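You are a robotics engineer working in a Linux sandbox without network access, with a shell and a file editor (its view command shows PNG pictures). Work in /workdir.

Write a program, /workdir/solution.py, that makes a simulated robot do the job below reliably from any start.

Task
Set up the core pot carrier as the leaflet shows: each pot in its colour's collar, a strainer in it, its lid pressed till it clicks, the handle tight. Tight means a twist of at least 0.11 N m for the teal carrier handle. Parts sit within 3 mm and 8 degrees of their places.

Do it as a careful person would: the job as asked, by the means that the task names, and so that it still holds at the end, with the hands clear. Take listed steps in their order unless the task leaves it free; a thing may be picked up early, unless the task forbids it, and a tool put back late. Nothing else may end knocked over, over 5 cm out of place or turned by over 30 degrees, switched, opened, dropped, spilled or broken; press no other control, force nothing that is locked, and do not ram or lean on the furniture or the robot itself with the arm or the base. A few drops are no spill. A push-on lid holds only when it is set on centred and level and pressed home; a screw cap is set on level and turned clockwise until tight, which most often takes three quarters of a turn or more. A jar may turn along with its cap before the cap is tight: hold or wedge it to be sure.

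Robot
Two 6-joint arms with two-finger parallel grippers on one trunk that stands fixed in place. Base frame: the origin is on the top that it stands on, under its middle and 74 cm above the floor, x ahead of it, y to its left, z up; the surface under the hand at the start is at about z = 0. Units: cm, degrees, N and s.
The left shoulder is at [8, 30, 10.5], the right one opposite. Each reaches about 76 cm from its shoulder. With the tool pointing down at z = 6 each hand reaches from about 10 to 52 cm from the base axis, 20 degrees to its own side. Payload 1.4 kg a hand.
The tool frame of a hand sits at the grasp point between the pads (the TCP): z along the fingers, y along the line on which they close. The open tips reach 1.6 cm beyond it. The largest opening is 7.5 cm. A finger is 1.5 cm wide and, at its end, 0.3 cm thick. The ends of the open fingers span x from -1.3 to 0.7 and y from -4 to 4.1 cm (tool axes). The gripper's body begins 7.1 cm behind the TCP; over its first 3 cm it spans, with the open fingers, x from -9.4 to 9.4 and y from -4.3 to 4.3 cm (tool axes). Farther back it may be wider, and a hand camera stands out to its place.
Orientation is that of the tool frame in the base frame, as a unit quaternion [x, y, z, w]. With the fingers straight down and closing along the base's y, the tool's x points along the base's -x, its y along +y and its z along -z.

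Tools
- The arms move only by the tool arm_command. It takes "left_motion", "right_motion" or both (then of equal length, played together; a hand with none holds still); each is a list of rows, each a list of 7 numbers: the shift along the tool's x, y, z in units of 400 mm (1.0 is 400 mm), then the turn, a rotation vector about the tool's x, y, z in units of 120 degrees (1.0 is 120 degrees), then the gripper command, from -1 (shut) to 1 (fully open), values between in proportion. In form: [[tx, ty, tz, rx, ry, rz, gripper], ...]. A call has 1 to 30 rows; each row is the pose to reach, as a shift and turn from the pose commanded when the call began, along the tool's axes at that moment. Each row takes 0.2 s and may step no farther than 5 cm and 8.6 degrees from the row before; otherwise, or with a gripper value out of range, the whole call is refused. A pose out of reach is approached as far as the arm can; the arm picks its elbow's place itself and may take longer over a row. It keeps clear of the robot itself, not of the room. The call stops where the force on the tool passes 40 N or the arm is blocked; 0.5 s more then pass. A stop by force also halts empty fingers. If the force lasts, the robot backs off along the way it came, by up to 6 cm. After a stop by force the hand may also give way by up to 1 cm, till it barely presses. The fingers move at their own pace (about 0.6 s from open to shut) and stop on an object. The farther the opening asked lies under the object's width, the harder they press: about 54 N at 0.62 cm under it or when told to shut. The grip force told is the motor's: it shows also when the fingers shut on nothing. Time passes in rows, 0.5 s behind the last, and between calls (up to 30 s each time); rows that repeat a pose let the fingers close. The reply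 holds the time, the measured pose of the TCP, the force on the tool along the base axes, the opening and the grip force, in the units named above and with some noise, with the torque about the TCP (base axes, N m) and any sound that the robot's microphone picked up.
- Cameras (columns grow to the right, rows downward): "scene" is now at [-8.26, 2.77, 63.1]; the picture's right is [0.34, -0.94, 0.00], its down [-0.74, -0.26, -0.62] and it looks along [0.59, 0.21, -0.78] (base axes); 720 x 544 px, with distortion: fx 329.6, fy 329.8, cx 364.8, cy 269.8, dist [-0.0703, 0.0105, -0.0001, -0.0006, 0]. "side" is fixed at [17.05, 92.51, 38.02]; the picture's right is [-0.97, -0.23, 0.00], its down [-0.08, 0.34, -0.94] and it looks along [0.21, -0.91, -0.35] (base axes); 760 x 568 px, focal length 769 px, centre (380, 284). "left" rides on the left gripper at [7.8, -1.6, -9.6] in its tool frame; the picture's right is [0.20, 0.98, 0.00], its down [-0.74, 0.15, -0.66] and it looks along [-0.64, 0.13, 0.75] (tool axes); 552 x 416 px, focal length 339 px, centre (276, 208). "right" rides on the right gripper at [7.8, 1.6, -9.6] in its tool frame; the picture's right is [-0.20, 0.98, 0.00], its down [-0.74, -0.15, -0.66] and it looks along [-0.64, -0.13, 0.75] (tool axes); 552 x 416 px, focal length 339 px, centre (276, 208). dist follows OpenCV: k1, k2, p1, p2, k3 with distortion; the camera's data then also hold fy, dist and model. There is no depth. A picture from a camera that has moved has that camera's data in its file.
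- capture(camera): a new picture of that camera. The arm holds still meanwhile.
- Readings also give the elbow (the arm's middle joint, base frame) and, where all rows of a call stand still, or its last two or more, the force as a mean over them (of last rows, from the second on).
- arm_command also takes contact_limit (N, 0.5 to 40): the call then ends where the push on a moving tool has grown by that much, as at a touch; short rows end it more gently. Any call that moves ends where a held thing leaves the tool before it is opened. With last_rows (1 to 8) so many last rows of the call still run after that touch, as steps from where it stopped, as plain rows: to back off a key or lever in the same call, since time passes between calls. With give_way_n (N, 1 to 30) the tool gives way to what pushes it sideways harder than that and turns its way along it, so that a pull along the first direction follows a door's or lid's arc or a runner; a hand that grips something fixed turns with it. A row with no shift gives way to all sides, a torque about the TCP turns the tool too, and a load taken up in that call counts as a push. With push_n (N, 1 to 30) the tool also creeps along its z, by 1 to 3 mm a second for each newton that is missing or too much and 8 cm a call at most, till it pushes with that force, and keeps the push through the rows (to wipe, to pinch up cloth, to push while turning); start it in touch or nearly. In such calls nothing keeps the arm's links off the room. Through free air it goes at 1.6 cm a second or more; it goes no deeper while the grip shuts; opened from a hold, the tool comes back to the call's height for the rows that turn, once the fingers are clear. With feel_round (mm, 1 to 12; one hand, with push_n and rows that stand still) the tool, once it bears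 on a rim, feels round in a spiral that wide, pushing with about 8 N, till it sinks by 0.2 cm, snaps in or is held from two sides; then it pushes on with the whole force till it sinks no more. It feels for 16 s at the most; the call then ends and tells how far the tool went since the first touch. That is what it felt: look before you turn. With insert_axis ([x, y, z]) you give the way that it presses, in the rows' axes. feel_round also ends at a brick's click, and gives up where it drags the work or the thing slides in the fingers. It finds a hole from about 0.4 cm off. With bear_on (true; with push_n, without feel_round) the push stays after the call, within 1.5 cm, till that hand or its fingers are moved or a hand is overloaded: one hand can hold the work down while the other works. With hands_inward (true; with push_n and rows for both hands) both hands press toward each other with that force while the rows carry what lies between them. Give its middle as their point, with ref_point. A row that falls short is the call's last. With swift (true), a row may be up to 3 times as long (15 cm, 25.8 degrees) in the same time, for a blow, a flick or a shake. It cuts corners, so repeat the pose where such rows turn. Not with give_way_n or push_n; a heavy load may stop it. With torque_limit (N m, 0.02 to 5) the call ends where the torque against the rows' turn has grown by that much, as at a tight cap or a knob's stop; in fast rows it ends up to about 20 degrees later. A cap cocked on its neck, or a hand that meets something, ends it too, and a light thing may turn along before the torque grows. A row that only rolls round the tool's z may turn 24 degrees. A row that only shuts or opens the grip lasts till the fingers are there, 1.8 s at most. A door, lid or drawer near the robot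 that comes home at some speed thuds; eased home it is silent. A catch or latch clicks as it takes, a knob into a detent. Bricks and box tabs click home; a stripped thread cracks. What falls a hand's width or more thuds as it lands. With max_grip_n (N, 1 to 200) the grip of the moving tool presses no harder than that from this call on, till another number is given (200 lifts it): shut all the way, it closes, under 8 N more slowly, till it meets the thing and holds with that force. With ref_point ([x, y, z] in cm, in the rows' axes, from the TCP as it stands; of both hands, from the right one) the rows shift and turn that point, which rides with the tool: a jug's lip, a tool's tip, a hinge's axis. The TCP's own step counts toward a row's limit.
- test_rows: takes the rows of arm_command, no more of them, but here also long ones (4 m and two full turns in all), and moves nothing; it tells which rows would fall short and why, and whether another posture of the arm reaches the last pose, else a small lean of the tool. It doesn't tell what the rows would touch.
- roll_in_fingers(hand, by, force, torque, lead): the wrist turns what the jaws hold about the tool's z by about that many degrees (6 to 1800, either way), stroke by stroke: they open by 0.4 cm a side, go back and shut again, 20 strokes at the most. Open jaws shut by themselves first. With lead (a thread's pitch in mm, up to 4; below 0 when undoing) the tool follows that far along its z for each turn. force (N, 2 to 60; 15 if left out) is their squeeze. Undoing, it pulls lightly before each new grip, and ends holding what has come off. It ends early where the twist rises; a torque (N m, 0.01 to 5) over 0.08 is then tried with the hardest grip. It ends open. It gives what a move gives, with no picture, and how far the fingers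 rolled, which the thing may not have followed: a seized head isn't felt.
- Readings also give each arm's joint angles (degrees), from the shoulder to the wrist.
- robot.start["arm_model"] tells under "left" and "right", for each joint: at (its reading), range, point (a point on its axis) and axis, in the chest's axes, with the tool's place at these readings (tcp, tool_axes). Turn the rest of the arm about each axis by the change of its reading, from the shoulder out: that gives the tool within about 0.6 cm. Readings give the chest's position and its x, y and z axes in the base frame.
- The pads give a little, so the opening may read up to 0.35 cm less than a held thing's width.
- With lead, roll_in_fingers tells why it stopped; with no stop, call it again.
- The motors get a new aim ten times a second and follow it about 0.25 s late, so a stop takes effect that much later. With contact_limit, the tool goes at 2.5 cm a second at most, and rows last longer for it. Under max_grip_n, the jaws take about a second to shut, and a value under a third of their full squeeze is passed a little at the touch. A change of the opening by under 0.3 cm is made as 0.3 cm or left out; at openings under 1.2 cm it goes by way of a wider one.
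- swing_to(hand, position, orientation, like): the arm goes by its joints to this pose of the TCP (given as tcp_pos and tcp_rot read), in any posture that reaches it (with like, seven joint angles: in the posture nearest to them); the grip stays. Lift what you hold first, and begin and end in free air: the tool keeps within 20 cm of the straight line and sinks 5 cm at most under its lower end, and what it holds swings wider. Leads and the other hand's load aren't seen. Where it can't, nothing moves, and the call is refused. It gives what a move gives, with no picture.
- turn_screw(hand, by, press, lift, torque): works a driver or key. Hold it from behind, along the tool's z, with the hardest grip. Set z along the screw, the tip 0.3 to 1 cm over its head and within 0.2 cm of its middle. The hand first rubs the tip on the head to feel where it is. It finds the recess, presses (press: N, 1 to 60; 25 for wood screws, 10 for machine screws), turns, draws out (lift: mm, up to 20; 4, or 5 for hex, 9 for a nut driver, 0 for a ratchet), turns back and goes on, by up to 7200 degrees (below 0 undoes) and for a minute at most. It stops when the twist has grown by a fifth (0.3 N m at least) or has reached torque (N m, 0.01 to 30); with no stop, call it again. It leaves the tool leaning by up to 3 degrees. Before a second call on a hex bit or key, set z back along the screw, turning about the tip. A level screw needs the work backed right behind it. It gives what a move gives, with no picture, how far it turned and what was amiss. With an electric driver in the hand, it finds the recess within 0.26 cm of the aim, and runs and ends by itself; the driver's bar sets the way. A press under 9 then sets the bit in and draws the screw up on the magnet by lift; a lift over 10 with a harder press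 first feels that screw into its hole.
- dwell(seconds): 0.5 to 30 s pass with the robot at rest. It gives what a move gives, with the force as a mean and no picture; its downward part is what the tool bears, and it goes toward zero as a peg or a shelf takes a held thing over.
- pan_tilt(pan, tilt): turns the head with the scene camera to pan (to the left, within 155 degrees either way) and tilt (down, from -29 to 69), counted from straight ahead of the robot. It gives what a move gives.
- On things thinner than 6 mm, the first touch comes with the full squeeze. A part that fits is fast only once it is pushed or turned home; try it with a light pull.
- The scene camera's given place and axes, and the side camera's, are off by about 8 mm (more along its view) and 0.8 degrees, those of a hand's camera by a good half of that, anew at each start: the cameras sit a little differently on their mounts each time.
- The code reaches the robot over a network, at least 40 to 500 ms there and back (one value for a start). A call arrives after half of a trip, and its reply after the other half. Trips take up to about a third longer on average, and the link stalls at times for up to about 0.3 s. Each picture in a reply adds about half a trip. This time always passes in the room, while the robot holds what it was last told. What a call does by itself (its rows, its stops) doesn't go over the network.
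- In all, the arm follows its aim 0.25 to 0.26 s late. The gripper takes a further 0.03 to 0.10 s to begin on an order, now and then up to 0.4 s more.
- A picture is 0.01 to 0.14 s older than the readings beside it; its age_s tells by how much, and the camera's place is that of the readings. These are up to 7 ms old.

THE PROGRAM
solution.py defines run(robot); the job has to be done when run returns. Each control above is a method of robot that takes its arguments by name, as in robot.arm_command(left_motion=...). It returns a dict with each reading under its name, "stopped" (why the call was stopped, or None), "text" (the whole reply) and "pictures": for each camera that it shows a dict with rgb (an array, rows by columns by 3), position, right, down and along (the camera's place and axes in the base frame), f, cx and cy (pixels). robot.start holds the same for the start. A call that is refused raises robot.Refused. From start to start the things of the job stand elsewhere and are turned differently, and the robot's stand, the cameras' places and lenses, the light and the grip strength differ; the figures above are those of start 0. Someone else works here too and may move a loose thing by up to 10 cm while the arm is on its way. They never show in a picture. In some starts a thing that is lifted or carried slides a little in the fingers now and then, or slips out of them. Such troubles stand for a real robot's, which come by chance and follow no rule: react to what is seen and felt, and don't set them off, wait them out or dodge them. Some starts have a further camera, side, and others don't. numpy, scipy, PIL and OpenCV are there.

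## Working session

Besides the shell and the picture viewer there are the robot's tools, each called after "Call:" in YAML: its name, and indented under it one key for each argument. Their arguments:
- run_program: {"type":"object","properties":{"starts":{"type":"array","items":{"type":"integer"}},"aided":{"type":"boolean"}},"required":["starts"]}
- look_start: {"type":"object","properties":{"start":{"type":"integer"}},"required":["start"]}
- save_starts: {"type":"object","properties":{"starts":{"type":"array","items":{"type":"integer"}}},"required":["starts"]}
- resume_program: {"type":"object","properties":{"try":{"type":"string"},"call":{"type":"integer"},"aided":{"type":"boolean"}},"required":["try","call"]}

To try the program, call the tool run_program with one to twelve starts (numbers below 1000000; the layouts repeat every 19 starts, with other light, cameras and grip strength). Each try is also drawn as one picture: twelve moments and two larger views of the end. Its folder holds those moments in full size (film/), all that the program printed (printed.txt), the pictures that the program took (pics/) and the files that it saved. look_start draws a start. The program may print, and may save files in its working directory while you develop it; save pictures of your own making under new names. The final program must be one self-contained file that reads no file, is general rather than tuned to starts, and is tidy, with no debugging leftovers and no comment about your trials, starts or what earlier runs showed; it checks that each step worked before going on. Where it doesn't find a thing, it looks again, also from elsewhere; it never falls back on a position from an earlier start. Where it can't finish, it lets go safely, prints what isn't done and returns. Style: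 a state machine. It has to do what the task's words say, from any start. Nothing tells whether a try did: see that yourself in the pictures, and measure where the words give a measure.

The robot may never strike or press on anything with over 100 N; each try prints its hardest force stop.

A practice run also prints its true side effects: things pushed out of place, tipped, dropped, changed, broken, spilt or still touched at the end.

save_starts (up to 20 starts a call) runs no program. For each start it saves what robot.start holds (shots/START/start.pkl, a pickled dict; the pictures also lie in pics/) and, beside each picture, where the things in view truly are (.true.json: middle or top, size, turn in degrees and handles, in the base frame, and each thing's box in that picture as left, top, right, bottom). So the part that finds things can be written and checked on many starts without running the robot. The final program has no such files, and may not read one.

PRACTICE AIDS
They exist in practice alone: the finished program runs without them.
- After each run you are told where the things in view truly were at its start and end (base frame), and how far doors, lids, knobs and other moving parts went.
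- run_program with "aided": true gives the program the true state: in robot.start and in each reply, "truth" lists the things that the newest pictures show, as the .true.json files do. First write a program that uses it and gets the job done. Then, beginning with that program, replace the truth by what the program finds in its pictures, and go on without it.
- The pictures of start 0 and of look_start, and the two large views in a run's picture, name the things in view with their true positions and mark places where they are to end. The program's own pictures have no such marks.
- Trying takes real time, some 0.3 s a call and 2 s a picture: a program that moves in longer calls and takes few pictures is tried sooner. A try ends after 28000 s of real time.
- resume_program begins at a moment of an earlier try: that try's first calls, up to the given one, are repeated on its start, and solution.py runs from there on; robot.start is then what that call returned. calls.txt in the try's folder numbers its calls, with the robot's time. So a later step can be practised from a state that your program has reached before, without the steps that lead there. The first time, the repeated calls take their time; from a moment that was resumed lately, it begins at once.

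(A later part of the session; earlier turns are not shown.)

```bash
cd /workdir && cat src/d_arm.py
```

```text
# ---------------------------------------------------------------------------------------------- moving

WIDE = 7.5
FINGER_POINTS = np.array([  # x, y from the inner face, z and a radius
    (0.55, 0.28, 1.6, 0), (-0.55, 0.28, 1.6, 0), (0.55, 0, 1.6, 0), (-0.55, 0, 1.6, 0), (0.55, 0.45, 0.8, 0),
    (-1.3, 0.3, 0.8, 0), (0.55, 0.65, 0, 0), (-0.7, 0.65, 0, 0), (-2.1, 0.3, 0, 0.1), (0.5, 0.8, -1.5, 0.4),
    (-1.4, 0.8, -1.5, 0.4), (-3.5, 0.2, -1.5, 0.4), (0.4, 1.5, -3.5, 0.8), (-3, 1.2, -3.5, 0.8), (-6.3, 0.2, -3.5, 0.7),
    (0.3, 2.2, -5, 1.0), (-4, 1.8, -5, 1.0), (-9.1, 0.2, -4.9, 1.0)])
BODY_POINTS = np.array([(x, y, -8, 1.8) for x in (-8.4, -4.4, -0.4) for y in (-3.2, 0, 3.2)]
                       + [(-4.4, 0, z, 3.8) for z in (-11, -14, -17)] + [(2.5, 0, -11.6, 1.8)])


class Stopped(Exception):
    """A move ended before its last row."""


class Arm:
    """An arm, whose hand truly lies off its readings by joint offsets, play and sag under its own weight."""

    parent = None
    PLAY = np.array([0.14, 0.04, 0.04, 0.07, 0.07, 0.07])
    DRAG = np.array([0.14, 0.30, 0.25, 0.23, 0.27, 0.21])  # how far friction keeps each joint behind its command

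    def __init__(self, link, side, belief):
        start = link.robot.start
        self.link, self.side, self.belief = link, side, belief
        self.chain = Chain(start["arm_model"][side], np.array(start["chest position"]))
        self.sign = 1 if side == "left" else -1
        self.errors = np.r_[np.zeros(12), 0.1, 0.1, 0.9, 2.2]
        belief.enrol(self, np.diag(np.r_[np.full(6, 2.0), self.PLAY, 0.25, 0.3, 0.8, 0.6] ** 2))
        self.angles = self.held = self.park = self.pressed = None
        self.grip, self.fingers_seen = 1.0, 0
        self.note(start)
        self.command, self.command_known = self.read, False
        self.mount = self.read.inverse() @ camera_pose(start["pictures"][side])
        self.camera = Camera(belief, side, self, self.mount, spread(0.35, 0.35))

    def note(self, reply):
        self.opening = reply[self.side + "_gripper_width"]
        self.force, self.torque = np.array(reply[self.side + "_ft_force"]), np.array(reply[self.side + "_torque"])
        self.note_pose(Pose(Rotation.from_quat(reply[self.side + "_tcp_rot"]).as_matrix(), reply[self.side + "_tcp_pos"]))

    def note_pose(self, read):
        angles = self.chain.inverse(read.R, read.p)
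        if self.angles is not None:
            change = bends(angles - self.angles)
            kept = np.exp(-np.maximum(abs(change) - 0.05, 0) / 0.8)
            self.errors[6:12] *= kept
            self.belief.loosen(self.slot[6:12], np.diag(self.PLAY ** 2 * (1 - kept ** 2)), kept)
            self.belief.loosen(self.slot[:6], np.diag(1e-5 * np.minimum(abs(change), 30)))
        self.read, self.angles = read, angles
        self.nudge(0.0)

    def torques(self, angles):
        """What the weights of the links put on shoulder, elbow and the wrist's two bending joints (N m)."""
        shoulder, elbow, fore, wrist = self.chain.joints(angles)
        R, p = self.chain.forward(angles)
        masses = ((0.8, (shoulder + elbow) / 2), (0.6, elbow), (0.6, (elbow + fore) / 2), (0.4, fore), (0.7, wrist),
                  (0.65, p + R @ (-4.4, 0, -9)))
        across, sideways = self.axes(angles)
        pivots = ((shoulder, across, 0), (elbow, across, 2), (fore, across, 4), (wrist, sideways, 5))
        return 0.098 * np.stack([sum(mass * np.sum(np.cross(pivot - at, UP) * axis, -1) for mass, at in masses[first:])
                                 for pivot, axis, first in pivots], -1)

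    @staticmethod
    def axes(angles):
        return heading(angles[..., 0] + 90), (about(2, angles[..., 0]) @ about(1, angles[..., 3]))[..., 0]

    def correction(self, angles):
        change = np.zeros_like(angles) + self.errors[:6] + self.errors[6:12]
        change[..., 1:5] += self.errors[12:] * self.torques(angles)
        return unbend(change)

    def readings_for(self, angles):
        return angles - self.correction(angles - self.correction(angles))

    def nudge(self, step):
        self.errors += step
        self.true = self.angles + self.correction(self.angles)
        self.hand = Pose(*self.chain.forward(self.true))

    def pose(self):
        return self.hand

    def slopes(self, pivot):
        shoulder, elbow, fore, wrist = self.chain.joints(self.true)
        across, sideways = self.axes(self.true)
        axes = np.array([UP, across, across, across, sideways, self.hand.axis]) * np.pi / 180
        twists = np.c_[np.cross(axes, pivot - np.array([self.chain.base, shoulder, elbow, fore, wrist, wrist])), axes].T
        return np.c_[twists, twists, twists[:, 1:5] * self.torques(self.angles)]

    def margin(self, angles):
        return self.chain.margin(self.readings_for(angles))

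    def balls(self, angles, opening):
        """Middles and radii of balls that cover the hand and then, in the last four, the end of the forearm."""
        finger = FINGER_POINTS + (0, opening / 2, 0, 0)
        points = np.vstack([finger, finger * (1, -1, 1, 1), BODY_POINTS, (7.9, -1.6 * self.sign, -11.2, 2.6)])
        R, p = self.chain.forward(angles)
        _, elbow, fore, wrist = self.chain.joints(angles)
        links = np.stack([wrist - 5.5 * self.axes(angles)[1], fore, (2 * fore + elbow) / 3, (fore + 2 * elbow) / 3], -2)
        hand = points[:, :3] @ np.swapaxes(R, -1, -2) + p[..., None, :]
        return np.concatenate([hand, links], -2), np.r_[points[:, 3], 3.6, 4.8, 4, 4]

    def hulls(self, own):
        """Sets of points whose hulls cover the arm in a picture; its own camera needs the fingers exactly."""
        shapes = [self.hand((FINGER + (0, self.opening / 2, 0)) * (1, sign, 1)) for sign in (1, -1)]
        cube = np.array(np.meshgrid(*[(-0.8, 0.8)] * 3)).reshape(3, -1).T
        shoulder, elbow, fore, wrist = self.chain.joints(self.true)
        limbs = [(self.chain.base + 3 * UP, shoulder, 5.0), (shoulder, elbow, 4.5)]
        if not own:
            limbs += [(elbow + 2 * UP, fore + 2 * UP, 5.5), (fore, wrist, 5.5), (wrist, self.hand((-4.4, 0, -8)), 6.0),
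                      (self.hand((-4.4, 0, -11.5)), self.camera.pose().p, 2.0)]
        return shapes + [np.vstack([a + size * cube, b + size * cube]) for a, b, size in limbs]

    def tucked(self, swing):
        """Joint angles with the hand high and drawn in."""
        return self.chain.inverse(pointing(swing, 20.0), self.chain.base + 28 * heading(swing) + 20 * UP)

    def angles_for(self, pose):
        return self.chain.inverse(pose.R, pose.p)

    def tipped(self, pose, pivot):
        """The pose, with the fingers swung outward about the pivot if the wrist can't bend as far as it asks."""
        across = heading(bearing(pose.p - self.chain.base) - 90)
        R = turn(np.radians(np.arange(0, 31, 2))[:, None] * across)
        p = pivot + R @ (pose.p - pivot)
        first = np.argmax(self.margin(self.chain.inverse(R @ pose.R, p)) > 2)
        return Pose(R[first] @ pose.R, p[first])

    def aim(self):
        """Where the hand is or, while something holds it back, where it is told to be."""
        return self.hand if self.pressed is None else Pose(*self.chain.forward(self.pressed))

    def send(self, rows, **options):
        reply = self.link.call("arm_command", **{self.side + "_motion": rows}, **options)
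        if reply["stopped"] or "out of reach" in reply["text"]:
            self.command, self.command_known, self.pressed = self.read, False, None
            raise Stopped(reply["stopped"] or "out of reach")

    def pass_through(self, points, rest, **options):
        """One call through joint angles, with each joint's command led by as much as it will drag."""
        wanted, leads = self.readings_for(points), [np.zeros(6)]
        for change in bends(np.diff(np.vstack([self.angles, wanted]), axis=0)):
            leads.append(np.clip(leads[-1] + 2 * change, -self.DRAG, self.DRAG))
        R, p = self.chain.forward(wanted + unbend(np.array(leads[1:])))
        shifts, turns = (p - self.command.p) @ self.command.R, np.degrees(rotvec(self.command.R.T @ R))
        rows = np.c_[shifts / 40, turns / 120, np.full(len(points), self.grip)].tolist()
        self.send(rows + rows[-1:] * rest, **options)
        miss = self.read.step_from(Pose(*self.chain.forward(wanted[-1])))
        held_back = np.linalg.norm(miss[:3]) > 0.25 and self.force @ unit(miss[:3]) > 3
        self.command = Pose(R[-1], p[-1]).moved(miss * (0.0 if held_back else 0.25 if self.command_known else 0.8))
        self.command_known, self.pressed = True, points[-1] if held_back else None

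    def follow(self, path, pace=3.5, opening=None, rest=0, spin=6.0, **options):
        """Moves through the joint angles of path, by pace cm and spin degrees a row at most."""
        if opening is not None:
            self.grip = grip_for(opening)
        path = np.vstack([self.angles_for(self.aim()), path[1:]])
        R, p = self.chain.forward(path)
        turns = np.degrees(np.linalg.norm(rotvec(np.swapaxes(R[:-1], 1, 2) @ R[1:]), axis=1))
        effort = np.r_[0, np.cumsum(np.maximum(np.linalg.norm(np.diff(p, axis=0), axis=1) / pace, turns / spin) + 1e-6)]
        marks = np.linspace(0, effort[-1], int(np.ceil(effort[-1])) + 1)[1:]
        points = np.stack([np.interp(marks, effort, column) for column in path.T], 1)
        pieces = np.array_split(points, int(np.ceil(len(points) / 26)))
        for piece in pieces:
            self.pass_through(piece, rest if piece is pieces[-1] else 0, **options)

    def glide(self, target, pace=2.0, rest=1, **options):
        """Moves the hand along the straight line to a pose."""
        start = self.aim()
        steps = np.linspace(0, 1, 12)[:, None] * target.step_from(start)
        self.follow(self.chain.inverse(turn(steps[:, 3:]) @ start.R, start.p + steps[:, :3]), pace, rest=rest, **options)

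    def rise(self, height, pace=1.5):
        target = self.hand.shifted(height * UP)
        self.glide(self.tipped(target, target((0, 0, 1.6))), pace)

    def jaws(self, opening, **options):
        self.grip = grip_for(opening)
        self.send([[0.0] * 6 + [self.grip]] * 2, **options)


def grip_for(opening):
    return float(np.clip((opening - 3.8) / 3.75, -1, 1))


def camera_pose(picture):
    u, _, vt = np.linalg.svd(np.array([picture["right"], picture["down"], picture["along"]], float).T)
    return Pose(u @ vt, picture["position"])


class Camera(Frame):
    def __init__(self, belief, name, parent, local, doubt):
        super().__init__(belief, parent, local, doubt)
        self.name, self.balance = name, Balance()


class Link:
    """The robot's controls; passes each reply's readings on to the arms."""

    def __init__(self, robot, belief):
        self.robot, self.clicks = robot, 0
        self.arms = [Arm(self, side, belief) for side in ("left", "right")]

    def call(self, control, **arguments):
        reply = getattr(self.robot, control)(**arguments)
        if "left_tcp_pos" in reply:
            for arm in self.arms:
                arm.note(reply)
        self.clicks += any(sound in str(reply.get("heard")) for sound in ("snap", "click"))
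        return reply
```

```bash
cd /workdir && cat src/e_bench.py
```

```text
# ---------------------------------------------------------------------------------------------- the bench

FIXED = spread(1e-3, 1e-3)
ANYWHERE = spread((3, 3, 0.01), 0.02)
MAP_STEP = 0.4


class Thing(Frame):
    """The disc or a part. Its parent is the arm that holds it, the disc once it is seated, or nothing."""

    def __init__(self, belief, kind, colour=None):
        super().__init__(belief, None, upright(np.zeros(3)), FIXED)
        self.belief, self.kind, self.colour = belief, kind, colour
        self.drums = [] if kind == "disc" else part_drums(kind, colour)
        self.known = self.fast = False
        self.vague = kind == "handle"  # its posture has yet to be seen from close by
        self.berth, self.tries = None, 0

    def __str__(self):
        return " ".join(word for word in (self.colour or self.berth, self.kind) if word)

    def put(self, parent, local, doubt):
        self.parent, self.local, self.known = parent, local, True
        self.belief.loosen(self.slot, doubt, 0.0)

    @property
    def loose(self):
        return self.known and self.parent is None

    @property
    def tilt(self):
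        return angle_between(self.pose().axis, UP)

    @property
    def radius(self):
        return max(drum.radius for drum in self.drums)

    @property
    def height(self):
        return max(drum.high for drum in self.drums)

    def middle(self):
        return self.pose()((0, 0, self.height / 2))

    def resting(self, place, yaw, tilt):
        """Its pose when tipped by tilt toward yaw, with its middle over the place and its lowest edge on it."""
        R = about(2, yaw) @ about(1, tilt)
        lowest = min(z * R[2, 2] - drum.radius * abs(R[2, 0]) for drum in self.drums for z in (drum.low, drum.high))
        return Pose(R, place - at_height(R[:, 2] * self.height / 2, lowest))


class Bench:
    """What is known of the table and of the things on it, and the ways to learn more from pictures."""

    def __init__(self, robot):
        self.belief = Belief()
        self.link = Link(robot, self.belief)
        self.arms = self.link.arms
        self.head = Frame(self.belief, None, camera_pose(robot.start["pictures"]["scene"]), FIXED)
        self.scene = Camera(self.belief, "scene", self.head, upright(np.zeros(3)), spread(0.7, 0.7))
        self.disc = Thing(self.belief, "disc")
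        self.parts = [Thing(self.belief, kind, colour if kind == "pot" else None) for kind in SHAPES for colour in COLOURS]
        self.parts.append(Thing(self.belief, "handle"))
        self.leaflet = self.cloth = None
        self.rim = np.zeros((0, 2), np.float32)
        self.grid = level_grid((25, 0), 90, MAP_STEP)
        self.bare = np.zeros(self.grid.shape[:2], bool)
        self.places = np.zeros((0, 3))
        self.refill()

    def seated(self, kind, colour):
        return next((part for part in self.parts if part.kind == kind and part.berth == colour), None)

    def filled(self):
        return {colour: [kind for kind in SHAPES if self.seated(kind, colour)] for colour in COLOURS}

    def refill(self):
        self.disc.drums = carrier_drums(self.filled())

    def view(self, picture, camera, fingers=False):
        if camera is self.scene:
            self.head.local = camera_pose(picture)
        else:
            camera.parent.note_pose(camera_pose(picture) @ camera.parent.mount.inverse())
        view = View(picture, camera)
        if fingers:
            self.find_fingers(view, camera.parent)
        for arm in self.arms:
            for hull in arm.hulls(arm is camera.parent):
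                view.blind(hull)
        return view

    def look(self, camera, fingers=False):
        return self.view(self.link.call("capture", camera=camera.name)["pictures"][camera.name], camera, fingers)

    def find_fingers(self, view, arm):
        """Learns from the fingertips how the camera sits on the hand."""
        noise = spread(0.03, 0.4)
        doubt = self.belief.doubt(arm, view.camera) + noise
        reaches = (20, 12, 7, 4, 3, 2) if np.trace(doubt[:3, :3]) > 0.05 else (5, 3, 2)
        fit = fit_outline(view, [Tips(arm.opening)], arm.pose(), doubt, reaches=reaches)
        if fit.support > 0.7:
            self.belief.absorb(arm, view.camera, fit, noise)
            view.pose = view.camera.pose()
            arm.fingers_seen += 1

    def noise(self, view, thing):
        """What one outline may be off by, however sharp it looks."""
        sight = thing.middle() - view.pose.p
        pixel = np.linalg.norm(sight) / view.focal[0]
        noise = spread(0.25 * pixel, 0.1 if thing is self.disc else 20 * pixel)
        depth = 1.2 if view.camera is self.scene or thing.parent in self.arms else 0.4
        noise[:3, :3] += np.outer(sight, sight) * (depth * pixel / thing.radius) ** 2
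        return noise

    def screens(self, view, thing):
        """The drums of other things that may stand between the camera and the thing."""
        sight, found = unit(thing.middle() - view.pose.p), []
        for other in self.parts + [self.disc]:
            if other.known and other is not thing:
                aside = np.linalg.norm(np.cross(other.middle() - view.pose.p, sight))
                if aside < thing.radius + other.radius + (thing.height + other.height) / 2:
                    found += [(drum, other.pose()) for drum in other.drums if not drum.through]
        return found

    def measure(self, view, thing, start=None):
        """Fits the thing's outline; the fit's surprise tells how far that is from what was believed."""
        doubt = self.belief.doubt(thing, view.camera) + self.noise(view, thing)
        pixels = np.sqrt(np.trace(doubt[:3, :3])) * view.focal[0] / np.linalg.norm(thing.middle() - view.pose.p)
        reaches = [reach for reach in (14, 9, 6) if reach < 2 * pixels + 3 and not (start and reach > 6)] + [4, 3, 2]
        fit = fit_outline(view, thing.drums, thing.pose(), doubt, self.screens(view, thing), reaches, start)
        step = fit.pose.step_from(thing.pose())
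        fit.surprise = step @ np.linalg.solve(doubt, step)
        return fit

    def confirm(self, view, thing, start=None, least=0.5):
        """Measures the thing and takes the result in, if it is sound."""
        fit = self.measure(view, thing, start)
        if fit.support < least or fit.hits < 14 or fit.surprise > 30:
            return False
        self.belief.absorb(thing, view.camera, fit, self.noise(view, thing))
        view.pose = view.camera.pose()
        return True

    def recover(self, view, thing, extra, least=0.5):
        """Confirms a thing that may have shifted: extra is the doubt to add if it fits clearly better elsewhere."""
        plain, local, P = self.measure(view, thing), thing.local, self.belief.P.copy()
        if plain.support < 0.85:
            self.belief.loosen(thing.slot, extra)
            doubt = self.belief.doubt(thing, view.camera)
            slopes = pose_slopes(view, thing.middle()[None], thing.pose().p)[0]
            inverse = np.linalg.inv(slopes @ doubt @ slopes.T)
            offsets = level_grid((0, 0), 60, 10).reshape(-1, 3)[:, :2]
            rarity = np.sum(offsets @ inverse * offsets, 1)
            offsets = offsets[np.argsort(rarity)[:min(21, np.sum(rarity < 8))]]
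            fits = [self.measure(view, thing, thing.pose().moved(step)) for step in offsets @ inverse @ slopes @ doubt]
            best = max(fits, key=lambda fit: fit.merit - fit.surprise / 2)
            if best.merit > plain.merit + 0.15 * plain.count + 2 and self.confirm(view, thing, best.pose, least):
                return True
            thing.local, self.belief.P = local, P
        return self.confirm(view, thing, least=least - 0.1)

    def in_view(self, view, thing):
        """The share of the thing that the picture shows, were it where it is believed to be."""
        pose = thing.pose()
        points = np.vstack([pose(arc(drum.radius, z, step=45) + drum.middle) for drum in thing.drums
                            for z in (drum.high, (drum.low + drum.high) / 2)])
        shown = (view.sample(view.clear, view.project(points)) > 0.99) & ((points - view.pose.p) @ view.pose.axis > 3)
        if shown.any():
            for drum, place in self.screens(view, thing):
                shown &= ~drum.hides(place.inverse()(points), place.inverse()(view.pose.p))
        return shown.mean()

    def ground(self, view, place, radius):
        """The height of what a part at the place rests on."""
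        if self.disc.known and span(place, self.disc.pose().p) < DISC_RADIUS:
            return DISC_TOP
        tray, table = (template_score(view, at_height(place, 0)[None], arc(radius + 0.8, 0.2), stuff)[0][0]
                       for stuff in ("tray", "table"))
        return TRAY_TOP if tray > table else 0.0

    def find_disc(self, view):
        disc = self.disc
        if disc.known and np.trace(self.belief.doubt(disc, view.camera)[:3, :3]) < 0.5 and self.confirm(view, disc):
            return True
        around, extent = (disc.pose().p, 14) if disc.known else ((35, 0), 40)
        rough, score, collars = search_disc(view, self.filled(), around, extent)
        if score < 1.5 or len(collars) < 3:
            return False
        before = disc.known, disc.local, self.belief.P.copy()
        for moved in (False, True)[not disc.known:]:
            if moved:
                disc.put(None, rough, spread((3, 3, 0.01), (0.01, 0.01, 15)))
            doubt = self.belief.doubt(disc, view.camera) + self.noise(view, disc)
            if self.confirm(view, disc, pose_from_collars(view, collars, disc.pose(), doubt, rough)):
                return True
        disc.known, disc.local, self.belief.P = before
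        return False

    def open_places(self, but=None):
        """The places on the table where nothing else is known to be."""
        places = self.places
        for other in self.parts + [self.disc]:
            if other.loose and other is not but:
                places = places[span(places, other.middle()) > other.radius + 0.8]
        return places

    def settle(self, view, part, place):
        """Tries whether the part stands at the place."""
        part.put(None, upright(at_height(place, self.ground(view, place, part.radius))), ANYWHERE)
        part.known = self.in_view(view, part) > 0.5 and self.confirm(view, part, part.pose(), 0.6)
        return part.known

    def find_again(self, view, part):
        """Looks for a loose part where it is believed to be. It is forgotten if it is clearly gone."""
        shown = self.in_view(view, part)
        if shown < 0.4:
            return False
        if part.vague:
            return shown > 0.8 and self.rummage(view, part, part.middle(), 5)
        if np.trace(self.belief.doubt(part, view.camera)[:3, :3]) < 0.3 and self.confirm(view, part, least=0.6):
            return True
        was = part.pose().p
        if part.kind in SHAPES and part.tilt < 4 and was[2] < 1:
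            places = self.open_places(part)
            for place in search_standing(view, part.kind, part.drums[0].stuff, places[span(places, was) < 3])[:1]:
                if self.confirm(view, part, upright(at_height(place, was[2]))) or (shown > 0.7 and self.settle(view, part, place)):
                    return True
        elif self.recover(view, part, spread((0.7, 0.7, 0.1), 3), 0.6):
            return True
        part.known &= bool(shown < 0.8)
        return False

    def blobs(self, view, part):
        """Middles and long directions of the patches on the table that may be the part, the largest first."""
        stuff = part.drums[0].stuff
        mask = cv2.morphologyEx(np.uint8(view.like(stuff) * view.clear > 0.5), cv2.MORPH_CLOSE, np.ones((3, 3), np.uint8))
        for other in self.parts + [self.disc]:
            for drum in other.drums if other.known and other is not part else ():
                if drum.stuff == stuff or (drum.stuff, stuff) == ("disc", "strainer"):
                    rims = np.vstack([arc(drum.radius + 0.15, z, step=20) for z in (drum.low, drum.high)]) + drum.middle
                    if np.min((other.pose()(rims) - view.pose.p) @ view.pose.axis) > 2:
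                        cv2.fillConvexPoly(mask, cv2.convexHull(np.int32(view.project(other.pose()(rims)))), 0)
        side_area = sum(2 * drum.radius * (drum.high - drum.low) for drum in part.drums)
        for pixels in patches(cv2.morphologyEx(mask, cv2.MORPH_OPEN, np.ones((3, 3), np.uint8)), 25)[:12]:
            places = view.on_level(pixels, part.radius + TRAY_TOP / 2)[:, :2]
            middle = at_height(places.mean(0), 0)
            area = len(pixels) * (np.linalg.norm(middle - view.pose.p) / view.focal[0]) ** 2
            if 0.35 < area / side_area < 3.5 and span(self.places, middle).min(initial=9) < 1:
                yield middle, bearing(np.linalg.eigh(np.cov(places.T))[1][:, 1])

    def rummage(self, view, part, around=None, within=np.inf):
        """Looks for a part in whatever posture it may rest; it stays vague if it is seen from afar only."""
        before, options = (part.known, part.local, self.belief.P.copy()), []
        for middle, along in self.blobs(view, part):
            if around is None or span(middle, around) < within:
                place = at_height(middle, self.ground(view, middle, part.radius + 0.5))
                for yaw, tilt in [(0, 0), (0, 180)] + [(along + yaw, 90) for yaw in range(0, 360, 30 if part.kind in SHAPES else 180)]:
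                    pose = part.resting(place, yaw, tilt)
                    doubt = spread((1.2, 1.2, 0.3), (4, 4, 15)) if tilt == 90 or place[2] > 1 else ANYWHERE
                    part.put(None, pose, doubt)
                    fit = self.measure(view, part)
                    options.append((fit.merit - fit.surprise, pose, doubt, fit.pose))
        if options:
            _, pose, doubt, found = max(options, key=lambda option: option[0])
            part.put(None, pose, doubt)
            close = np.linalg.norm(part.middle() - view.pose.p) < 36 and self.in_view(view, part) > 0.85
            if self.confirm(view, part, found, 0.55 if close else 0.35):
                part.vague = not close
                return True
        part.known, part.local, self.belief.P = before
        part.known &= around is None
        return False

    def discover(self, view):
        """Looks all over the picture for the parts whose places aren't known."""
        for part in self.parts:
            if part.vague and not part.known:
                self.rummage(view, part)
        missing = [part for part in self.parts if not part.known and not part.vague]
        for kind, stuff in dict.fromkeys((part.kind, part.drums[0].stuff) for part in missing if part.kind in SHAPES):
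            wanted = [part for part in missing if part.drums[0].stuff == stuff]
            for place in search_standing(view, kind, stuff, self.open_places()):
                if wanted and self.settle(view, wanted[0], place):
                    wanted.pop(0)

    def sweep(self, view):
        """Updates all loose things from the picture; gives the parts that it showed where they were expected."""
        if not self.disc.known or self.in_view(view, self.disc) > 0.5:
            self.find_disc(view)
        loose = sorted((part for part in self.parts if part.loose), key=lambda part: np.linalg.norm(part.middle() - view.pose.p))
        found = [part for part in loose if self.find_again(view, part)]
        for part in loose:
            part.vague |= part.kind == "handle" and not part.known
        if self.disc.known:
            self.discover(view)
        return found

    def chart(self, view):
        """Notes the table, its bare places and the large obstacles from a picture of the scene camera."""
        rim = np.vstack([self.rim, table_outline(view)])
        if len(rim) > 2:
            self.rim = cv2.convexHull(rim)[:, 0]
        self.leaflet = search_leaflet(view) or self.leaflet
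        self.bare |= view.sample(view.like("table") * view.clear, view.project(self.grid)) > 0.8
        usable = self.over_table(self.grid) > 0
        usable &= np.min([span(self.grid, arm.chain.base) for arm in self.arms], 0) < 70
        if self.leaflet:
            behind = self.leaflet.inverse()(self.grid)
            usable &= (behind[..., 0] < -0.5) | (abs(behind[..., 1]) > LEAFLET_WIDTH / 2 + 1 + 0.5 * behind[..., 0])
        self.places = self.grid[usable]
        for pixels in patches(view.like("cloth") * view.clear > 0.5, 900)[:3]:
            middle = view.on_level(pixels.mean(0), 4.0)
            radius = np.sqrt(len(pixels) / np.pi) * np.linalg.norm(middle - view.pose.p) / view.focal[0]
            if self.over_table(middle) > -4 and (self.cloth is None or radius > self.cloth[1]):
                self.cloth = middle, radius

    def over_table(self, points):
        """How far inside the table's edge the points are."""
        if len(self.rim) < 3:
            return np.zeros(np.shape(points)[:-1])
        edges = unit(np.roll(self.rim, -1, 0) - self.rim)
        inward = np.stack([-edges[:, 1], edges[:, 0]], 1)
        return (points[..., :2] @ inward.T - np.sum(self.rim * inward, 1)).min(-1)

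    def clearance(self, arm, angles, opening, ignore=()):
        """For each set of joint angles, the least gap between the arm, with what it holds, and all else."""
        points, radii = arm.balls(angles, opening)
        shoulder, elbow = (joint[:, None] for joint in arm.chain.joints(angles)[:2])
        along = np.clip(np.sum((points - shoulder) * (elbow - shoulder), -1) / arm.chain.links[0] ** 2, 0, 1)
        own = np.linalg.norm(points - shoulder - along[..., None] * (elbow - shoulder), axis=-1) - 4.0 - radii
        gap = np.minimum(own[:, :-3].min(1), 2 * (points[..., 2] - radii).min(1))
        if arm.held and arm.held not in ignore:
            R, p = arm.chain.forward(angles)
            ring = arm.held.local(np.vstack([arc(arm.held.radius, z, step=45) for z in (0, arm.held.height)]))
            points = np.concatenate([points, ring @ np.swapaxes(R, 1, 2) + p[:, None]], 1)
            radii = np.r_[radii, np.zeros(len(ring))]
            gap = np.minimum(gap, points[:, -len(ring):, 2].min(1) - 1.2)
        gaps = [Drum(None, radius, 0, height, middle=middle).distance(points) for middle, radius, height in
                [(one.chain.base, 4.6, 11) for one in self.arms] + [((-6, 0), 6.5, 80)]]
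        if self.disc.known:
            gaps.append(Drum(None, DISC_RADIUS, 0, 1.8, middle=self.disc.pose().p).distance(points))
        for part in self.parts:
            if part.known and part not in ignore and part is not arm.held:
                local = part.pose().inverse()(points)
                gaps += [drum.distance(local) for drum in part.drums]
        if self.leaflet:
            beyond = abs(self.leaflet.inverse()(points) - (8, 0, LEAFLET_HEIGHT / 2 - 5))
            beyond -= (8, LEAFLET_WIDTH / 2 + 0.5, LEAFLET_HEIGHT / 2 + 5)
            gaps.append(np.linalg.norm(np.maximum(beyond, 0), axis=-1) + np.minimum(beyond.max(-1), 0) - 0.7)
        balls = [self.cloth] if self.cloth else []
        for other in self.arms:
            if other is not arm and other.park is not None:
                balls += [(Pose(*other.chain.forward(other.park))((-2, 0, -7)), 13)]
                balls += [(joint, 9) for joint in other.chain.joints(other.park)]
        gaps += [np.linalg.norm(points - middle, axis=-1) - radius for middle, radius in balls]
        return np.minimum(gap, (np.min(gaps, 0) - radii).min(1))
```

```bash
cd /workdir && cat src/f_plan.py
```

```text
# ---------------------------------------------------------------------------------------------- planning

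LIFT = 4.0  # how high the hand hovers over a place
TIP_HEIGHT = dict(pot=1.5, strainer=2.5, lid=0.7, handle=5.75)  # of the fingertips over an upright part's foot
YAWS = np.arange(0.0, 360, 10)
SEAT_LEANS = {12: 0.0, 6: 0.15, 18: 0.3, 0: 0.5, 24: 1.2}  # leans of the hand, and what each costs
SCREW_LEANS = {0: 0.0, 6: 0.5, 12: 1.0, 20: 2.0}
# The hand's lean as it takes a part and as it leaves it, and what that costs; the part tips by the difference.
SHIFTS = ((12, 12, 0.0), (4, 4, 0.1), (20, 20, 0.2), (28, 28, 0.6), (36, 36, 1.5), (42, 42, 2.5))
HANDLE_TURNS = ((38, -52, 0.0), (30, -60, 0.1), (44, -46, 0.1), (-24, 66, 0.5), (-18, 72, 0.8))
PART_TURNS = ((44, -22, 0.0), (-22, 44, 0.0), (38, -20, 0.5), (-18, 40, 0.5))


def hold(height, lean, depth=0.0):
    """The hand's pose in the frame of a part whose axis passes, at a height, depth behind the fingertips."""
    R = pointing(0.0, lean)
    return Pose(R, UP * height - R @ (-0.1, 0, 1.6 - depth))


def grip_on(part, tilt, lean, turning):
    """The hold on a part that rests with a tilt of 0, 90 or 180 either way, for a hand with that lean."""
    if tilt == 0:
        return hold(TIP_HEIGHT[part.kind], lean)
    if part.kind == "handle" and (turning or abs(tilt) == 90):
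        return hold(np.mean(HANDLE[3][1:]), tilt + lean, 0.5)
    return hold(part.height / 2, tilt + lean, 0.3)


def all_round(place):
    return [upright(place, yaw) for yaw in YAWS]


def level_frames(pose, height, tilt):
    """The frames with a level y axis and about that tilt which describe a round part at the pose."""
    if abs(tilt) == 90:
        sense = np.sign(tilt)
        return [Pose(about(2, bearing(sense * pose.axis)) @ about(1, sense * angle_between(pose.axis, UP)), pose.p)]
    foot = pose((0, 0, height / 2)) - UP * height / 2 * np.cos(np.radians(tilt))
    return [Pose(about(2, yaw) @ about(1, tilt), foot) for yaw in YAWS]


def posture(tilt):
    return 90 * int(round(tilt / 90))


class Stance:
    """A pose of the hand, the pose that the part has then, and how awkward that is."""

    def __init__(self, cost, hand=None, part=None):
        self.cost, self.hand, self.part, self.stroke = cost, hand, part, 0.0


class Move:
    """One arm's taking of a part and setting it down, on the carrier if it has a berth."""

    def __init__(self, part, arm, opening, take, leave, cost, berth=None):
        self.part, self.arm, self.opening, self.take, self.leave, self.berth = part, arm, opening, take, leave, berth
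        self.cost = cost + take.cost + leave.cost


def cheapest(options):
    return min((option for option in options if option and np.isfinite(option.cost)), key=lambda option: option.cost, default=None)


class Planner:
    def __init__(self, bench):
        self.bench = bench

    def costs(self, arm, poses, grip, opening, ignore, lift=LIFT):
        """How awkward the grip is on a part at each of the poses, together with the way up from there."""
        R = np.array([pose.R for pose in poses])
        R, p = R @ grip.R, np.array([pose.p for pose in poses]) + R @ grip.p
        low, high = arm.chain.inverse(R, p), arm.chain.inverse(R, p + lift * UP)
        margin = np.minimum(arm.margin(low), arm.margin(high))
        cost, fits = np.full(len(p), np.inf), margin > 2
        if fits.any():
            gap = np.minimum(*(self.bench.clearance(arm, angles[fits], opening, ignore) for angles in (low, high)))
            cost[fits] = np.where(gap > 0.15, 0.5 / np.clip(gap, 0.15, 3), np.inf) + 5 / np.minimum(margin[fits], 30)
        return cost + 0.3 * (low[:, 5] / 90) ** 2

    def stance(self, arm, poses, grip, opening, ignore, lift=LIFT, extra=0.0):
        """The best way to stand with the grip on a part, which may have any of the poses."""
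        cost = self.costs(arm, poses, grip, opening, ignore, lift) + extra
        best = int(np.argmin(cost))
        return Stance(cost[best], poses[best] @ grip, poses[best])

    def taking(self, arm, part, poses, grip):
        """The stance and the opening with which to come down on a part."""
        for spare, extra in ((1.8, 0.0), (1.0, 0.8)):
            stance = self.stance(arm, poses, grip, 2 * part.radius + spare, [part], extra=extra)
            if stance.cost < 3:
                break
        return stance, 2 * part.radius + spare

    def leaving(self, arm, part, grip, berth, foot):
        """The stance in which a part is seated; for the handle, the one that begins the best stroke."""
        below = [part] + [other for other in self.bench.parts if other.berth == berth]
        if part.kind != "handle":
            return self.stance(arm, all_round(foot), grip, 2 * part.radius + 0.7, below)
        poses = all_round(foot)
        cost, stances = self.costs(arm, poses, grip, 2 * part.radius + 1.4, below, 1.3), []
        for steps in (12, 9, 6, 4):
            total = np.mean([np.roll(cost, k) for k in range(steps + 1)], 0) + 12 / steps
            best = int(np.argmin(total))
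            stances.append(Stance(total[best], poses[best] @ grip, poses[best]))
            stances[-1].stroke = YAWS[steps]
        return min(stances, key=lambda stance: stance.cost)

    def seating(self, part, pose, berth, foot):
        """The best move of a part that stands at the pose straight to its seat, where its foot is to be."""
        moves = []
        for arm in self.bench.arms:
            for lean, cost in (SCREW_LEANS if part.kind == "handle" else SEAT_LEANS).items():
                grip = grip_on(part, 0, lean, False)
                leave = self.leaving(arm, part, grip, berth, foot)
                if np.isfinite(leave.cost):
                    take, opening = self.taking(arm, part, level_frames(pose, part.height, 0), grip)
                    moves.append(Move(part, arm, opening, take, leave, cost, berth))
        return cheapest(moves)

    def spots(self, part, count=24):
        """Bare places on the table, well apart, that lie handy for the arm nearest the disc."""
        bench, room = self.bench, max(part.radius, part.height / 2) + 1.5
        free = cv2.distanceTransform(np.uint8(bench.bare), cv2.DIST_L2, 5) * MAP_STEP
        free = np.minimum(free, bench.over_table(bench.grid) - 4)
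        for other in bench.parts + [bench.disc]:
            if other.loose and other is not part:
                free = np.minimum(free, span(bench.grid, other.middle()) - max(other.radius, other.height / 2))
        main = min(bench.arms, key=lambda arm: span(arm.chain.base, bench.disc.pose().p))
        score = abs(span(bench.grid, main.chain.base) - 32) / 6 + span(bench.grid, part.middle()) / 20
        score += np.where(free < room, np.inf, 0.8 * np.maximum(room + 2 - free, 0))
        for _ in range(count):
            if np.isfinite(score.min()):
                spot = bench.grid[np.unravel_index(score.argmin(), score.shape)]
                score[span(bench.grid, spot) < 4.5] = np.inf
                yield spot

    def onward(self, part, spot, tilt, berth, foot):
        """For each yaw, how awkward the next move is of a part that is left on the spot with that tilt."""
        if posture(tilt) == 0:
            move = self.seating(part, upright(spot), berth, foot)
            return move.cost if move else 12.0
        costs = []
        for arm in self.bench.arms:
            for take, leave, cost in HANDLE_TURNS if part.kind == "handle" else PART_TURNS:
                rest = abs(posture(tilt)) * np.sign(leave - take)
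                poses = [part.resting(spot, yaw + 180 * (rest * tilt < 0), rest) for yaw in YAWS]
                costs.append(cost + self.costs(arm, poses, grip_on(part, rest, take, True), 2 * part.radius + 1.8, [part]))
        return np.min(costs, 0) + 5.0

    def transfer(self, part, leans, berth, foot):
        """The best move of a part to a bare place, with any of the pairs of leans, from where it can go on."""
        ways, moves, rest = [], [], posture(part.tilt)
        for arm in self.bench.arms:
            for take, leave, cost in leans:
                for tilt in {rest * np.sign(leave - take)} if leave != take else {rest, -rest}:
                    grip = grip_on(part, tilt, take, leave != take)
                    stance, opening = self.taking(arm, part, level_frames(part.pose(), part.height, tilt), grip)
                    if np.isfinite(stance.cost):
                        ways.append((stance.cost + cost, arm, grip, stance, opening, cost, tilt + take - leave))
        ways = sorted(ways, key=lambda way: way[0])[:5]
        for spot in self.spots(part) if ways else ():
            onward, found = {}, []
            for _, arm, grip, stance, opening, cost, tilt in ways:
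                poses = [part.resting(spot, yaw, tilt) for yaw in YAWS]
                if np.isfinite(self.costs(arm, poses, grip, opening, [part]).min()):
                    if posture(tilt) not in onward:
                        onward[posture(tilt)] = self.onward(part, spot, tilt, berth, foot)
                    leave = self.stance(arm, poses, grip, opening, [part], extra=onward[posture(tilt)])
                    found.append(Move(part, arm, opening, stance, leave, cost))
            moves += [cheapest(found)] if cheapest(found) else []
            if len(moves) >= 4 and cheapest(moves).cost < 4 + 2 * len(moves):
                break
        return cheapest(moves)

    def next_move(self, part, berth, foot):
        """The move that brings a loose part to its seat, or nearer to that."""
        if posture(part.tilt) == 0:
            move, good = self.seating(part, part.pose(), berth, foot), 4.5
        else:
            move, good = self.transfer(part, HANDLE_TURNS if part.kind == "handle" else PART_TURNS, berth, foot), 9.0
        if move and move.cost < good:
            return move
        return cheapest([move, self.transfer(part, SHIFTS, berth, foot)])

    def putting_away(self, arm, part):
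        """The stance in which a held part can be left on a bare place, as upright as the hand's hold allows."""
        grip = part.local.inverse()
        lean = np.degrees(np.arctan2(grip.axis[0], -grip.axis[2]))
        for tilt in sorted((0, 90, -90, 180, -180), key=lambda tilt: abs(lean - tilt - 10))[:2]:
            for spot in self.spots(part):
                stance = self.stance(arm, [part.resting(spot, yaw, tilt) for yaw in YAWS], grip, 2 * part.radius + 1.8, [part])
                if np.isfinite(stance.cost):
                    return stance
        return None

    def pressing(self, lid):
        """The move of shut fingertips onto the middle of a lid."""
        below = [part for part in self.bench.parts if part.berth == lid.berth]
        stances = [(arm, cost, self.stance(arm, all_round(lid.pose().p), hold(lid.height, lean), 0.0, below, 2.5))
                   for arm in self.bench.arms for lean, cost in SEAT_LEANS.items()]
        return cheapest(Move(lid, arm, 0.0, stance, stance, cost + 1.5 * (arm.angles is not None and abs(arm.true - arm.park).max() < 8),
                             lid.berth) for arm, cost, stance in stances)

    def viewpoint(self, arm, target, distance=24, roll=0, lean=10, lowest=12):
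        """A pose from which the hand's camera has the target a little over the middle of its picture."""
        yaw, leans, away = (a.ravel() for a in np.meshgrid(YAWS, np.arange(0, 50, 8), distance + np.arange(-4, 22, 4)))
        R = pointing(yaw, leans)
        p = target - R @ arm.mount.p - away[:, None] * (R @ arm.mount.R @ unit((0, -0.12, 1)))
        p[:, 2] = np.maximum(p[:, 2], lowest)
        angles = arm.chain.inverse(R, p)
        cost = abs(away - distance) / 8 + abs(leans - lean) / 25 + abs(angles[:, 5] - roll) / 50
        aside = np.sum(unit(target - p - R @ arm.mount.p) * (R @ arm.mount.axis), 1)
        fits = np.flatnonzero((arm.margin(angles) > 6) & (aside > 0.94))
        fits = fits[np.argsort(cost[fits])][:200]
        fits = fits[self.bench.clearance(arm, angles[fits], WIDE) > 3] if len(fits) else fits
        return Pose(R[fits[0]], p[fits[0]]) if len(fits) else None

    def parking(self, arm):
        """Joint angles with the hand high and swung outward, as far as it stays over the table."""
        for swing in arm.sign * np.arange(72.0, -1, -8):
            angles = arm.tucked(swing)
            inside = self.bench.over_table(arm.chain.base + 34 * heading(swing)) > 0
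            if inside and self.bench.clearance(arm, angles[None], WIDE)[0] > 3:
                break
        return angles

    @staticmethod
    def raised(arm, angles, height):
        """The same pose higher up, drawn in and tipped outward as far as the arm's reach asks."""
        R, p = arm.chain.forward(angles)
        share = np.linspace(0, 1, 11)[:, None]
        options = arm.chain.inverse(turn(0.5 * share * heading(angles[0] - 90)) @ R, p + height * UP - 6 * share * heading(angles[0]))
        margin = arm.margin(options)
        return options[np.argmax(margin > 3)] if margin.max() > 3 else angles

    def route(self, arm, goal, opening):
        """Joint angles along a clear way from where the arm is to the goal's."""
        start = arm.true

        def dense(keys):
            legs = [keys[0][None]]
            for a, b in zip(keys, keys[1:]):
                far = np.linalg.norm(arm.chain.forward(a)[1] - arm.chain.forward(b)[1]) + abs(a - b).max() / 6
                legs.append(np.linspace(a, b, int(far / 1.5) + 2)[1:])
            return np.vstack(legs)

        ways = [[]] + [[self.raised(arm, start, h), self.raised(arm, goal, h)] for h in (2.5, 5, 9, 14)]
        ways += [[way[0], arm.tucked(start[0]), arm.tucked(goal[0]), way[1]] for way in (ways[1], ways[3])]
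        ends = self.bench.clearance(arm, np.array([start, goal]), opening)
        best = (-np.inf, None)
        for way in ways:
            path = dense([start, *way, goal])
            places = arm.chain.forward(path)[1]
            needed = np.minimum(1.8, np.min(ends[:, None] - 0.1 + 0.25 * span(places[[0, -1], None], places), 0))
            spare = np.min(self.bench.clearance(arm, path, opening) - needed)
            if spare > best[0]:
                best = (spare, path)
            if spare >= 0:
                break
        return best[1]
```

```bash
cd /workdir && cat tmp/g_old.py; cat dev/z_debug.py 2>/dev/null || cat src/z_debug.py
```

```text
# ---------------------------------------------------------------------------------------------- the job

GRIP = 14.0  # N
ENTRY = dict(pot=COLLAR_TOP, strainer=DISC_TOP + SHAPES["pot"][1], lid=SEAT["strainer"] + SHAPES["strainer"][1])
LET_GO = dict(pot=SEAT["pot"], strainer=SEAT["strainer"] + 0.45, lid=SEAT["lid"] + 0.3)  # height of the foot then


class Job:
    """The state machine: each state is a method that gives the next state."""

    def __init__(self, robot):
        self.bench = Bench(robot)
        self.planner = Planner(self.bench)
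        self.link, self.arms, self.disc = self.bench.link, self.bench.arms, self.bench.disc
        self.move = None

    def run(self):
        state = self.survey
        while state:
            state = state()

    # ---- helpers

    def park(self, arm):
        if abs(arm.true - arm.park).max() > 8:
            arm.follow(self.planner.route(arm, arm.park, arm.opening))

    def travel(self, arm, pose, opening=None):
        for other in self.arms:
            if other is not arm:
                self.park(other)
        path = self.planner.route(arm, arm.chain.inverse(pose.R, pose.p), max(arm.opening, opening or 0))
        arm.follow(path, opening=opening, rest=1)

    def inspect(self, arm, target, **how):
        """Looks at a place with the hand's camera and takes in all that it shows."""
        pose = self.planner.viewpoint(arm, target, **how)
        if pose:
            self.travel(arm, pose, WIDE)
            view = self.bench.look(arm.camera, fingers=arm.fingers_seen < 3)
            self.bench.sweep(view)
            return view

    def overview(self, target=None):
        for arm in self.arms:
            self.park(arm)
        if target is not None:
            sight = target - self.bench.scene.pose().p
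            tilt = np.degrees(np.arctan2(-sight[2], span(sight, 0 * UP)))
            self.link.call("pan_tilt", pan=float(bearing(sight)), tilt=float(np.clip(tilt, 40, 68)))
            self.link.call("dwell", seconds=0.5)
        view = self.bench.look(self.bench.scene)
        self.bench.chart(view)
        self.bench.sweep(view)

    def seat_of(self, kind, berth, height):
        """The place, at a height, on the axis that a part of the kind is to have."""
        pot = self.bench.seated("pot", berth)
        return at_height(pot.pose().p if pot and kind != "pot" else self.disc.pose()(collar_offset(berth)), height)

    def hand_for(self, foot):
        """The hand's pose, turned as planned, that holds the part upright with its foot at that place."""
        R, local = self.move.leave.hand.R, self.move.part.local
        R = turn_onto(R @ local.axis, UP) @ R
        return Pose(R, foot - R @ local.p)

    # ---- states

    def survey(self):
        bench = self.bench
        view = bench.view(self.link.robot.start["pictures"]["scene"], bench.scene)
        bench.chart(view)
        bench.sweep(view)
        for arm in self.arms:
            arm.follow(np.linspace(arm.true, self.planner.raised(arm, arm.true, 3), 4), opening=WIDE)
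            arm.follow(np.linspace(arm.true, arm.tucked(arm.true[0]), 8))
            arm.park = self.planner.parking(arm)
        self.overview(self.disc.pose().p if self.disc.known else None)
        return self.calibrate

    def calibrate(self):
        for arm in sorted(self.arms, key=lambda arm: -span(arm.chain.base, self.disc.pose().p)):
            for how in (dict(distance=30, lowest=15), dict(roll=55, lean=5), dict(roll=-55, lean=25)):
                self.inspect(arm, self.disc.middle(), **how)
        return self.choose

    def choose(self):
        bench = self.bench
        for kind in SHAPES:
            open_berths = [colour for colour in COLOURS if not bench.seated(kind, colour)]
            if open_berths:
                break
        else:
            return None
        main = min(self.arms, key=lambda arm: span(arm.chain.base, self.disc.pose().p))
        parts = [part for part in bench.parts if part.kind == kind and part.loose]
        if not parts:
            return None
        part = min(parts, key=lambda part: span(part.middle(), main.chain.base))
        berth = part.colour or max(open_berths, key=lambda colour: span(self.seat_of(kind, colour, 0), main.chain.base))
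        foot = self.seat_of(kind, berth, LET_GO[kind])
        self.move = self.planner.seating(part, part.pose().p, berth, foot)
        if not self.move or self.move.cost > 4.5:
            relay = self.planner.relay(part, berth, foot)
            if relay and (not self.move or relay.cost < self.move.cost + 0.5):
                self.move = relay
        return self.approach

    def approach(self):
        move, bench = self.move, self.bench
        self.travel(move.arm, move.take.hand.shifted(LIFT * UP), move.opening)
        bench.sweep(bench.look(move.arm.camera))
        if not move.part.known or span(move.part.pose().p, move.take.part.p) > 1.5:
            return self.choose
        return self.grasp

    def grasp(self):
        move, bench = self.move, self.bench
        arm, part = move.arm, move.part
        arm.glide(move.take.hand.shifted(part.pose().p - move.take.part.p), 1.2, rest=1)
        bench.find_standing(bench.look(arm.camera), part)
        arm.jaws(0, max_grip_n=GRIP)
        if not -0.6 < arm.opening - 2 * part.radius < 0.3:
            arm.jaws(move.opening)
            arm.rise(LIFT)
            return self.choose
        bench.belief.attach(part, arm)
        part.local = Pose(turn_onto(UP, part.local.axis * (1, 0, 1)), part.local.p * (1, 0, 1))
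        bench.belief.loosen(part.slot, spread(0.02, (0.3, 0.7, 0.3)), (1, 0, 1, 0, 1, 0))
        arm.held = part
        arm.rise(LIFT)
        return self.seat if move.berth else self.set_down

    def watch(self):
        """Looks at the held part and at where it is to go."""
        move, bench = self.move, self.bench
        view = bench.look(move.arm.camera)
        if move.berth:
            bench.find_disc(view)
            pot = bench.seated("pot", move.berth)
            if pot:
                bench.confirm(view, pot)
        return bench.confirm(view, move.part)

    def let_go(self, opening, parent, local, doubt):
        arm, part = self.move.arm, self.move.part
        arm.jaws(opening)
        arm.held = None
        part.put(parent, local, doubt)
        arm.rise(LIFT, rest=1)

    def set_down(self):
        move, bench = self.move, self.bench
        arm, part, spot = move.arm, move.part, move.leave.part.p
        self.travel(arm, self.hand_for(spot + LIFT * UP))
        self.watch()
        arm.glide(self.hand_for(spot + 0.05 * UP), 1.0, rest=1)
        self.let_go(move.opening, None, upright(at_height(part.pose().p, 0)), spread((0.3, 0.3, 0.01), 0.02))
        bench.find_standing(bench.look(arm.camera), part)
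        return self.choose

    def seat(self):
        move, bench = self.move, self.bench
        arm, part, berth = move.arm, move.part, move.berth
        self.travel(arm, self.hand_for(self.seat_of(part.kind, berth, ENTRY[part.kind] + 2.6)))
        self.watch()
        for gap in (1.0, 0.45, 0.3, 0.2):
            arm.glide(self.hand_for(self.seat_of(part.kind, berth, ENTRY[part.kind] + gap)), 0.8, rest=1)
            self.watch()
            if gap < 0.5 and span(part.pose().p, self.seat_of(part.kind, berth, 0)) < 0.035:
                break
        arm.glide(self.hand_for(self.seat_of(part.kind, berth, LET_GO[part.kind])), 0.4, rest=1)
        self.watch()
        local = upright(at_height(self.disc.pose().inverse()(self.seat_of(part.kind, berth, 0)), SEAT[part.kind]))
        self.let_go(2 * part.radius + 0.7, self.disc, local, spread((0.06, 0.06, 0.3), 2))
        part.berth = berth
        bench.refill()
        view = bench.look(arm.camera)
        bench.find_disc(view)
        bench.confirm(view, part)
        return self.choose


def run(robot):
    Job(robot).run()
# ---- debug layer
import pickle as _pk, time as _tm, traceback as _tb, re as _re
np.set_printoptions(precision=2,suppress=True,linewidth=200)
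_OUT=open(globals().get('NOTES','notes.txt'),'w'); _LOG=[]; _S=dict(t=0,pic=0,truth=None,n=0)
def say(*a): print(*a,file=_OUT,flush=True)
def _strip(r):
    r=dict(r); r['pictures']={k:{a:b for a,b in p.items() if a!='rgb'} for k,p in r.get('pictures',{}).items()}; return r
_call=Link.call
def _c(self,control,**kw):
    if not _LOG: _LOG.append(('start',{},self.robot.start))
    try: r=_call(self,control,**kw)
    except Exception as e:
        say('   REFUSED',control,repr(e)[:200]); _LOG.append((control,kw,repr(e))); raise
    _S['n']+=1; _LOG.append((control,kw,_strip(r))); _S['t']=r.get('time_s',_S['t'])
    if control=='capture': _S['pic']+=1; _S['truth']=r.get('truth'); say('  #%d pic %d %s'%(_S['n'],_S['pic'],kw['camera']))
    elif control=='test_rows':
        if 'short' in r['text']: say('  #%d test'%_S['n'],r['text'][:160])
    else:
        side='left' if 'left_motion' in kw or kw.get('hand')=='left' else 'right'; a=self.arms[side=='right']
        extra=[l for l in r['text'].split('\n') if not _re.match(r'\s*(time_s|left_|right_|chest|head|truth|left joints|right joints)',l)]
        say('  #%d t%.1f %s %s n%d'%(_S['n'],_S['t'],control[:3],side[0],len(kw.get(side+'_motion',[]))),a.hand.p,'F',a.force,'Tz',r[side+'_torque'][2],'w',a.opening,'g',r[side+'_grip_force'],r['stopped'] or '',' '.join(extra)[:260])
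    return r
Link.call=_c
_conf=Bench.confirm; _meas=Bench.measure
def _m(self,view,thing,start=None):
    f=_meas(self,view,thing,start); _S['fit']=f; _S['step']=f.pose.step_from(thing.pose()); return f
Bench.measure=_m
def _cf(self,view,thing,start=None,least=0.5):
    ok=_conf(self,view,thing,start,least); f=_S['fit']; st=_S['step']
    job=_S.get('job'); mv=job and job.move
    if (view.camera is not self.scene) and (thing is self.disc or (mv and thing is mv.part) or thing.parent is not None or not ok or f.surprise>15):
        say('      %s %s sup %.2f/%d chi %.0f'%('ok ' if ok else 'BAD',thing,f.support,f.count,f.surprise),'step',st[:3],np.degrees(st[3:]).round(1),'at',thing.pose().p,'tilt %.1f'%angle_between(thing.pose().axis,UP),*(('loc',thing.local.p) if thing.parent else ()),*(('miss',(thing.pose().p-job.seat_of(thing.kind,mv.berth,0))[:2]) if mv and mv.berth and thing is mv.arm.held else ()))
    return ok
Bench.confirm=_cf
def _wrap(name):
    fn=getattr(Job,name)
    def w(self):
        _S['job']=self; mv=self.move
        say('%s t%.0f'%(name.upper(),_S['t']),*((mv.part,mv.arm.side,'->',mv.berth or mv.leave.part.p,'cost %.1f'%mv.cost,'take',mv.arm.chain.inverse(mv.take.hand.R,mv.take.hand.p).round(0),'lean %.0f'%angle_between(mv.take.hand.axis,-UP),'leave',mv.arm.chain.inverse(mv.leave.hand.R,mv.leave.hand.p).round(0)) if name=='approach' else ()))
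        t=_tm.process_time(); r=fn(self)
        if _tm.process_time()-t>3: say('   cpu %.1f'%(_tm.process_time()-t))
        if name=='calibrate':
            for a in self.arms: say('   ',a.side,a.errors[:6],a.errors[12:],np.sqrt(np.diag(a.belief.P)[a.slot[:6]]),'mount',a.camera.local.step_from(a.mount)[:3],a.fingers_seen)
            say('   known',[str(p) for p in self.bench.parts if not p.known])
        return r
    w.__name__=name; setattr(Job,name,w)
import inspect as _ins
_names=list(Job.__dict__)
for _n in _names[_names.index('survey'):]:
    if _ins.isfunction(Job.__dict__[_n]) and Job.__dict__[_n].__code__.co_argcount==1 and _n not in('watch',): _wrap(_n)
_run=run
def run(robot):
    try: _run(robot)
    except BaseException:
        say(_tb.format_exc()); print(_tb.format_exc()[-150:])
    finally:
        if 'NOTES' not in globals(): _pk.dump(_LOG,open('log.pkl','wb'))
        say('END t%.0f'%_S['t'])
# ---- checkpoints
import io as _io, zlib as _zl, base64 as _b64
def _dumps(job):
    G=globals()
    class P(_pk.Pickler):
        def persistent_id(s,o):
            if isinstance(o,type) and G.get(o.__name__) is o and o.__name__!='Rotation': return ('cls',o.__name__)
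            if o is job.link.robot: return ('robot',0)
            if o is job.bench.grid: return ('grid',0)
    f=_io.BytesIO(); P(f).dump(job); return _zl.compress(f.getvalue())
def _loads(b,robot):
    G=globals()
    class U(_pk.Unpickler):
        def persistent_load(s,i): return G[i[1]] if i[0]=='cls' else robot if i[0]=='robot' else level_grid((25,0),90,MAP_STEP)
    return U(_io.BytesIO(_zl.decompress(b))).load()
```

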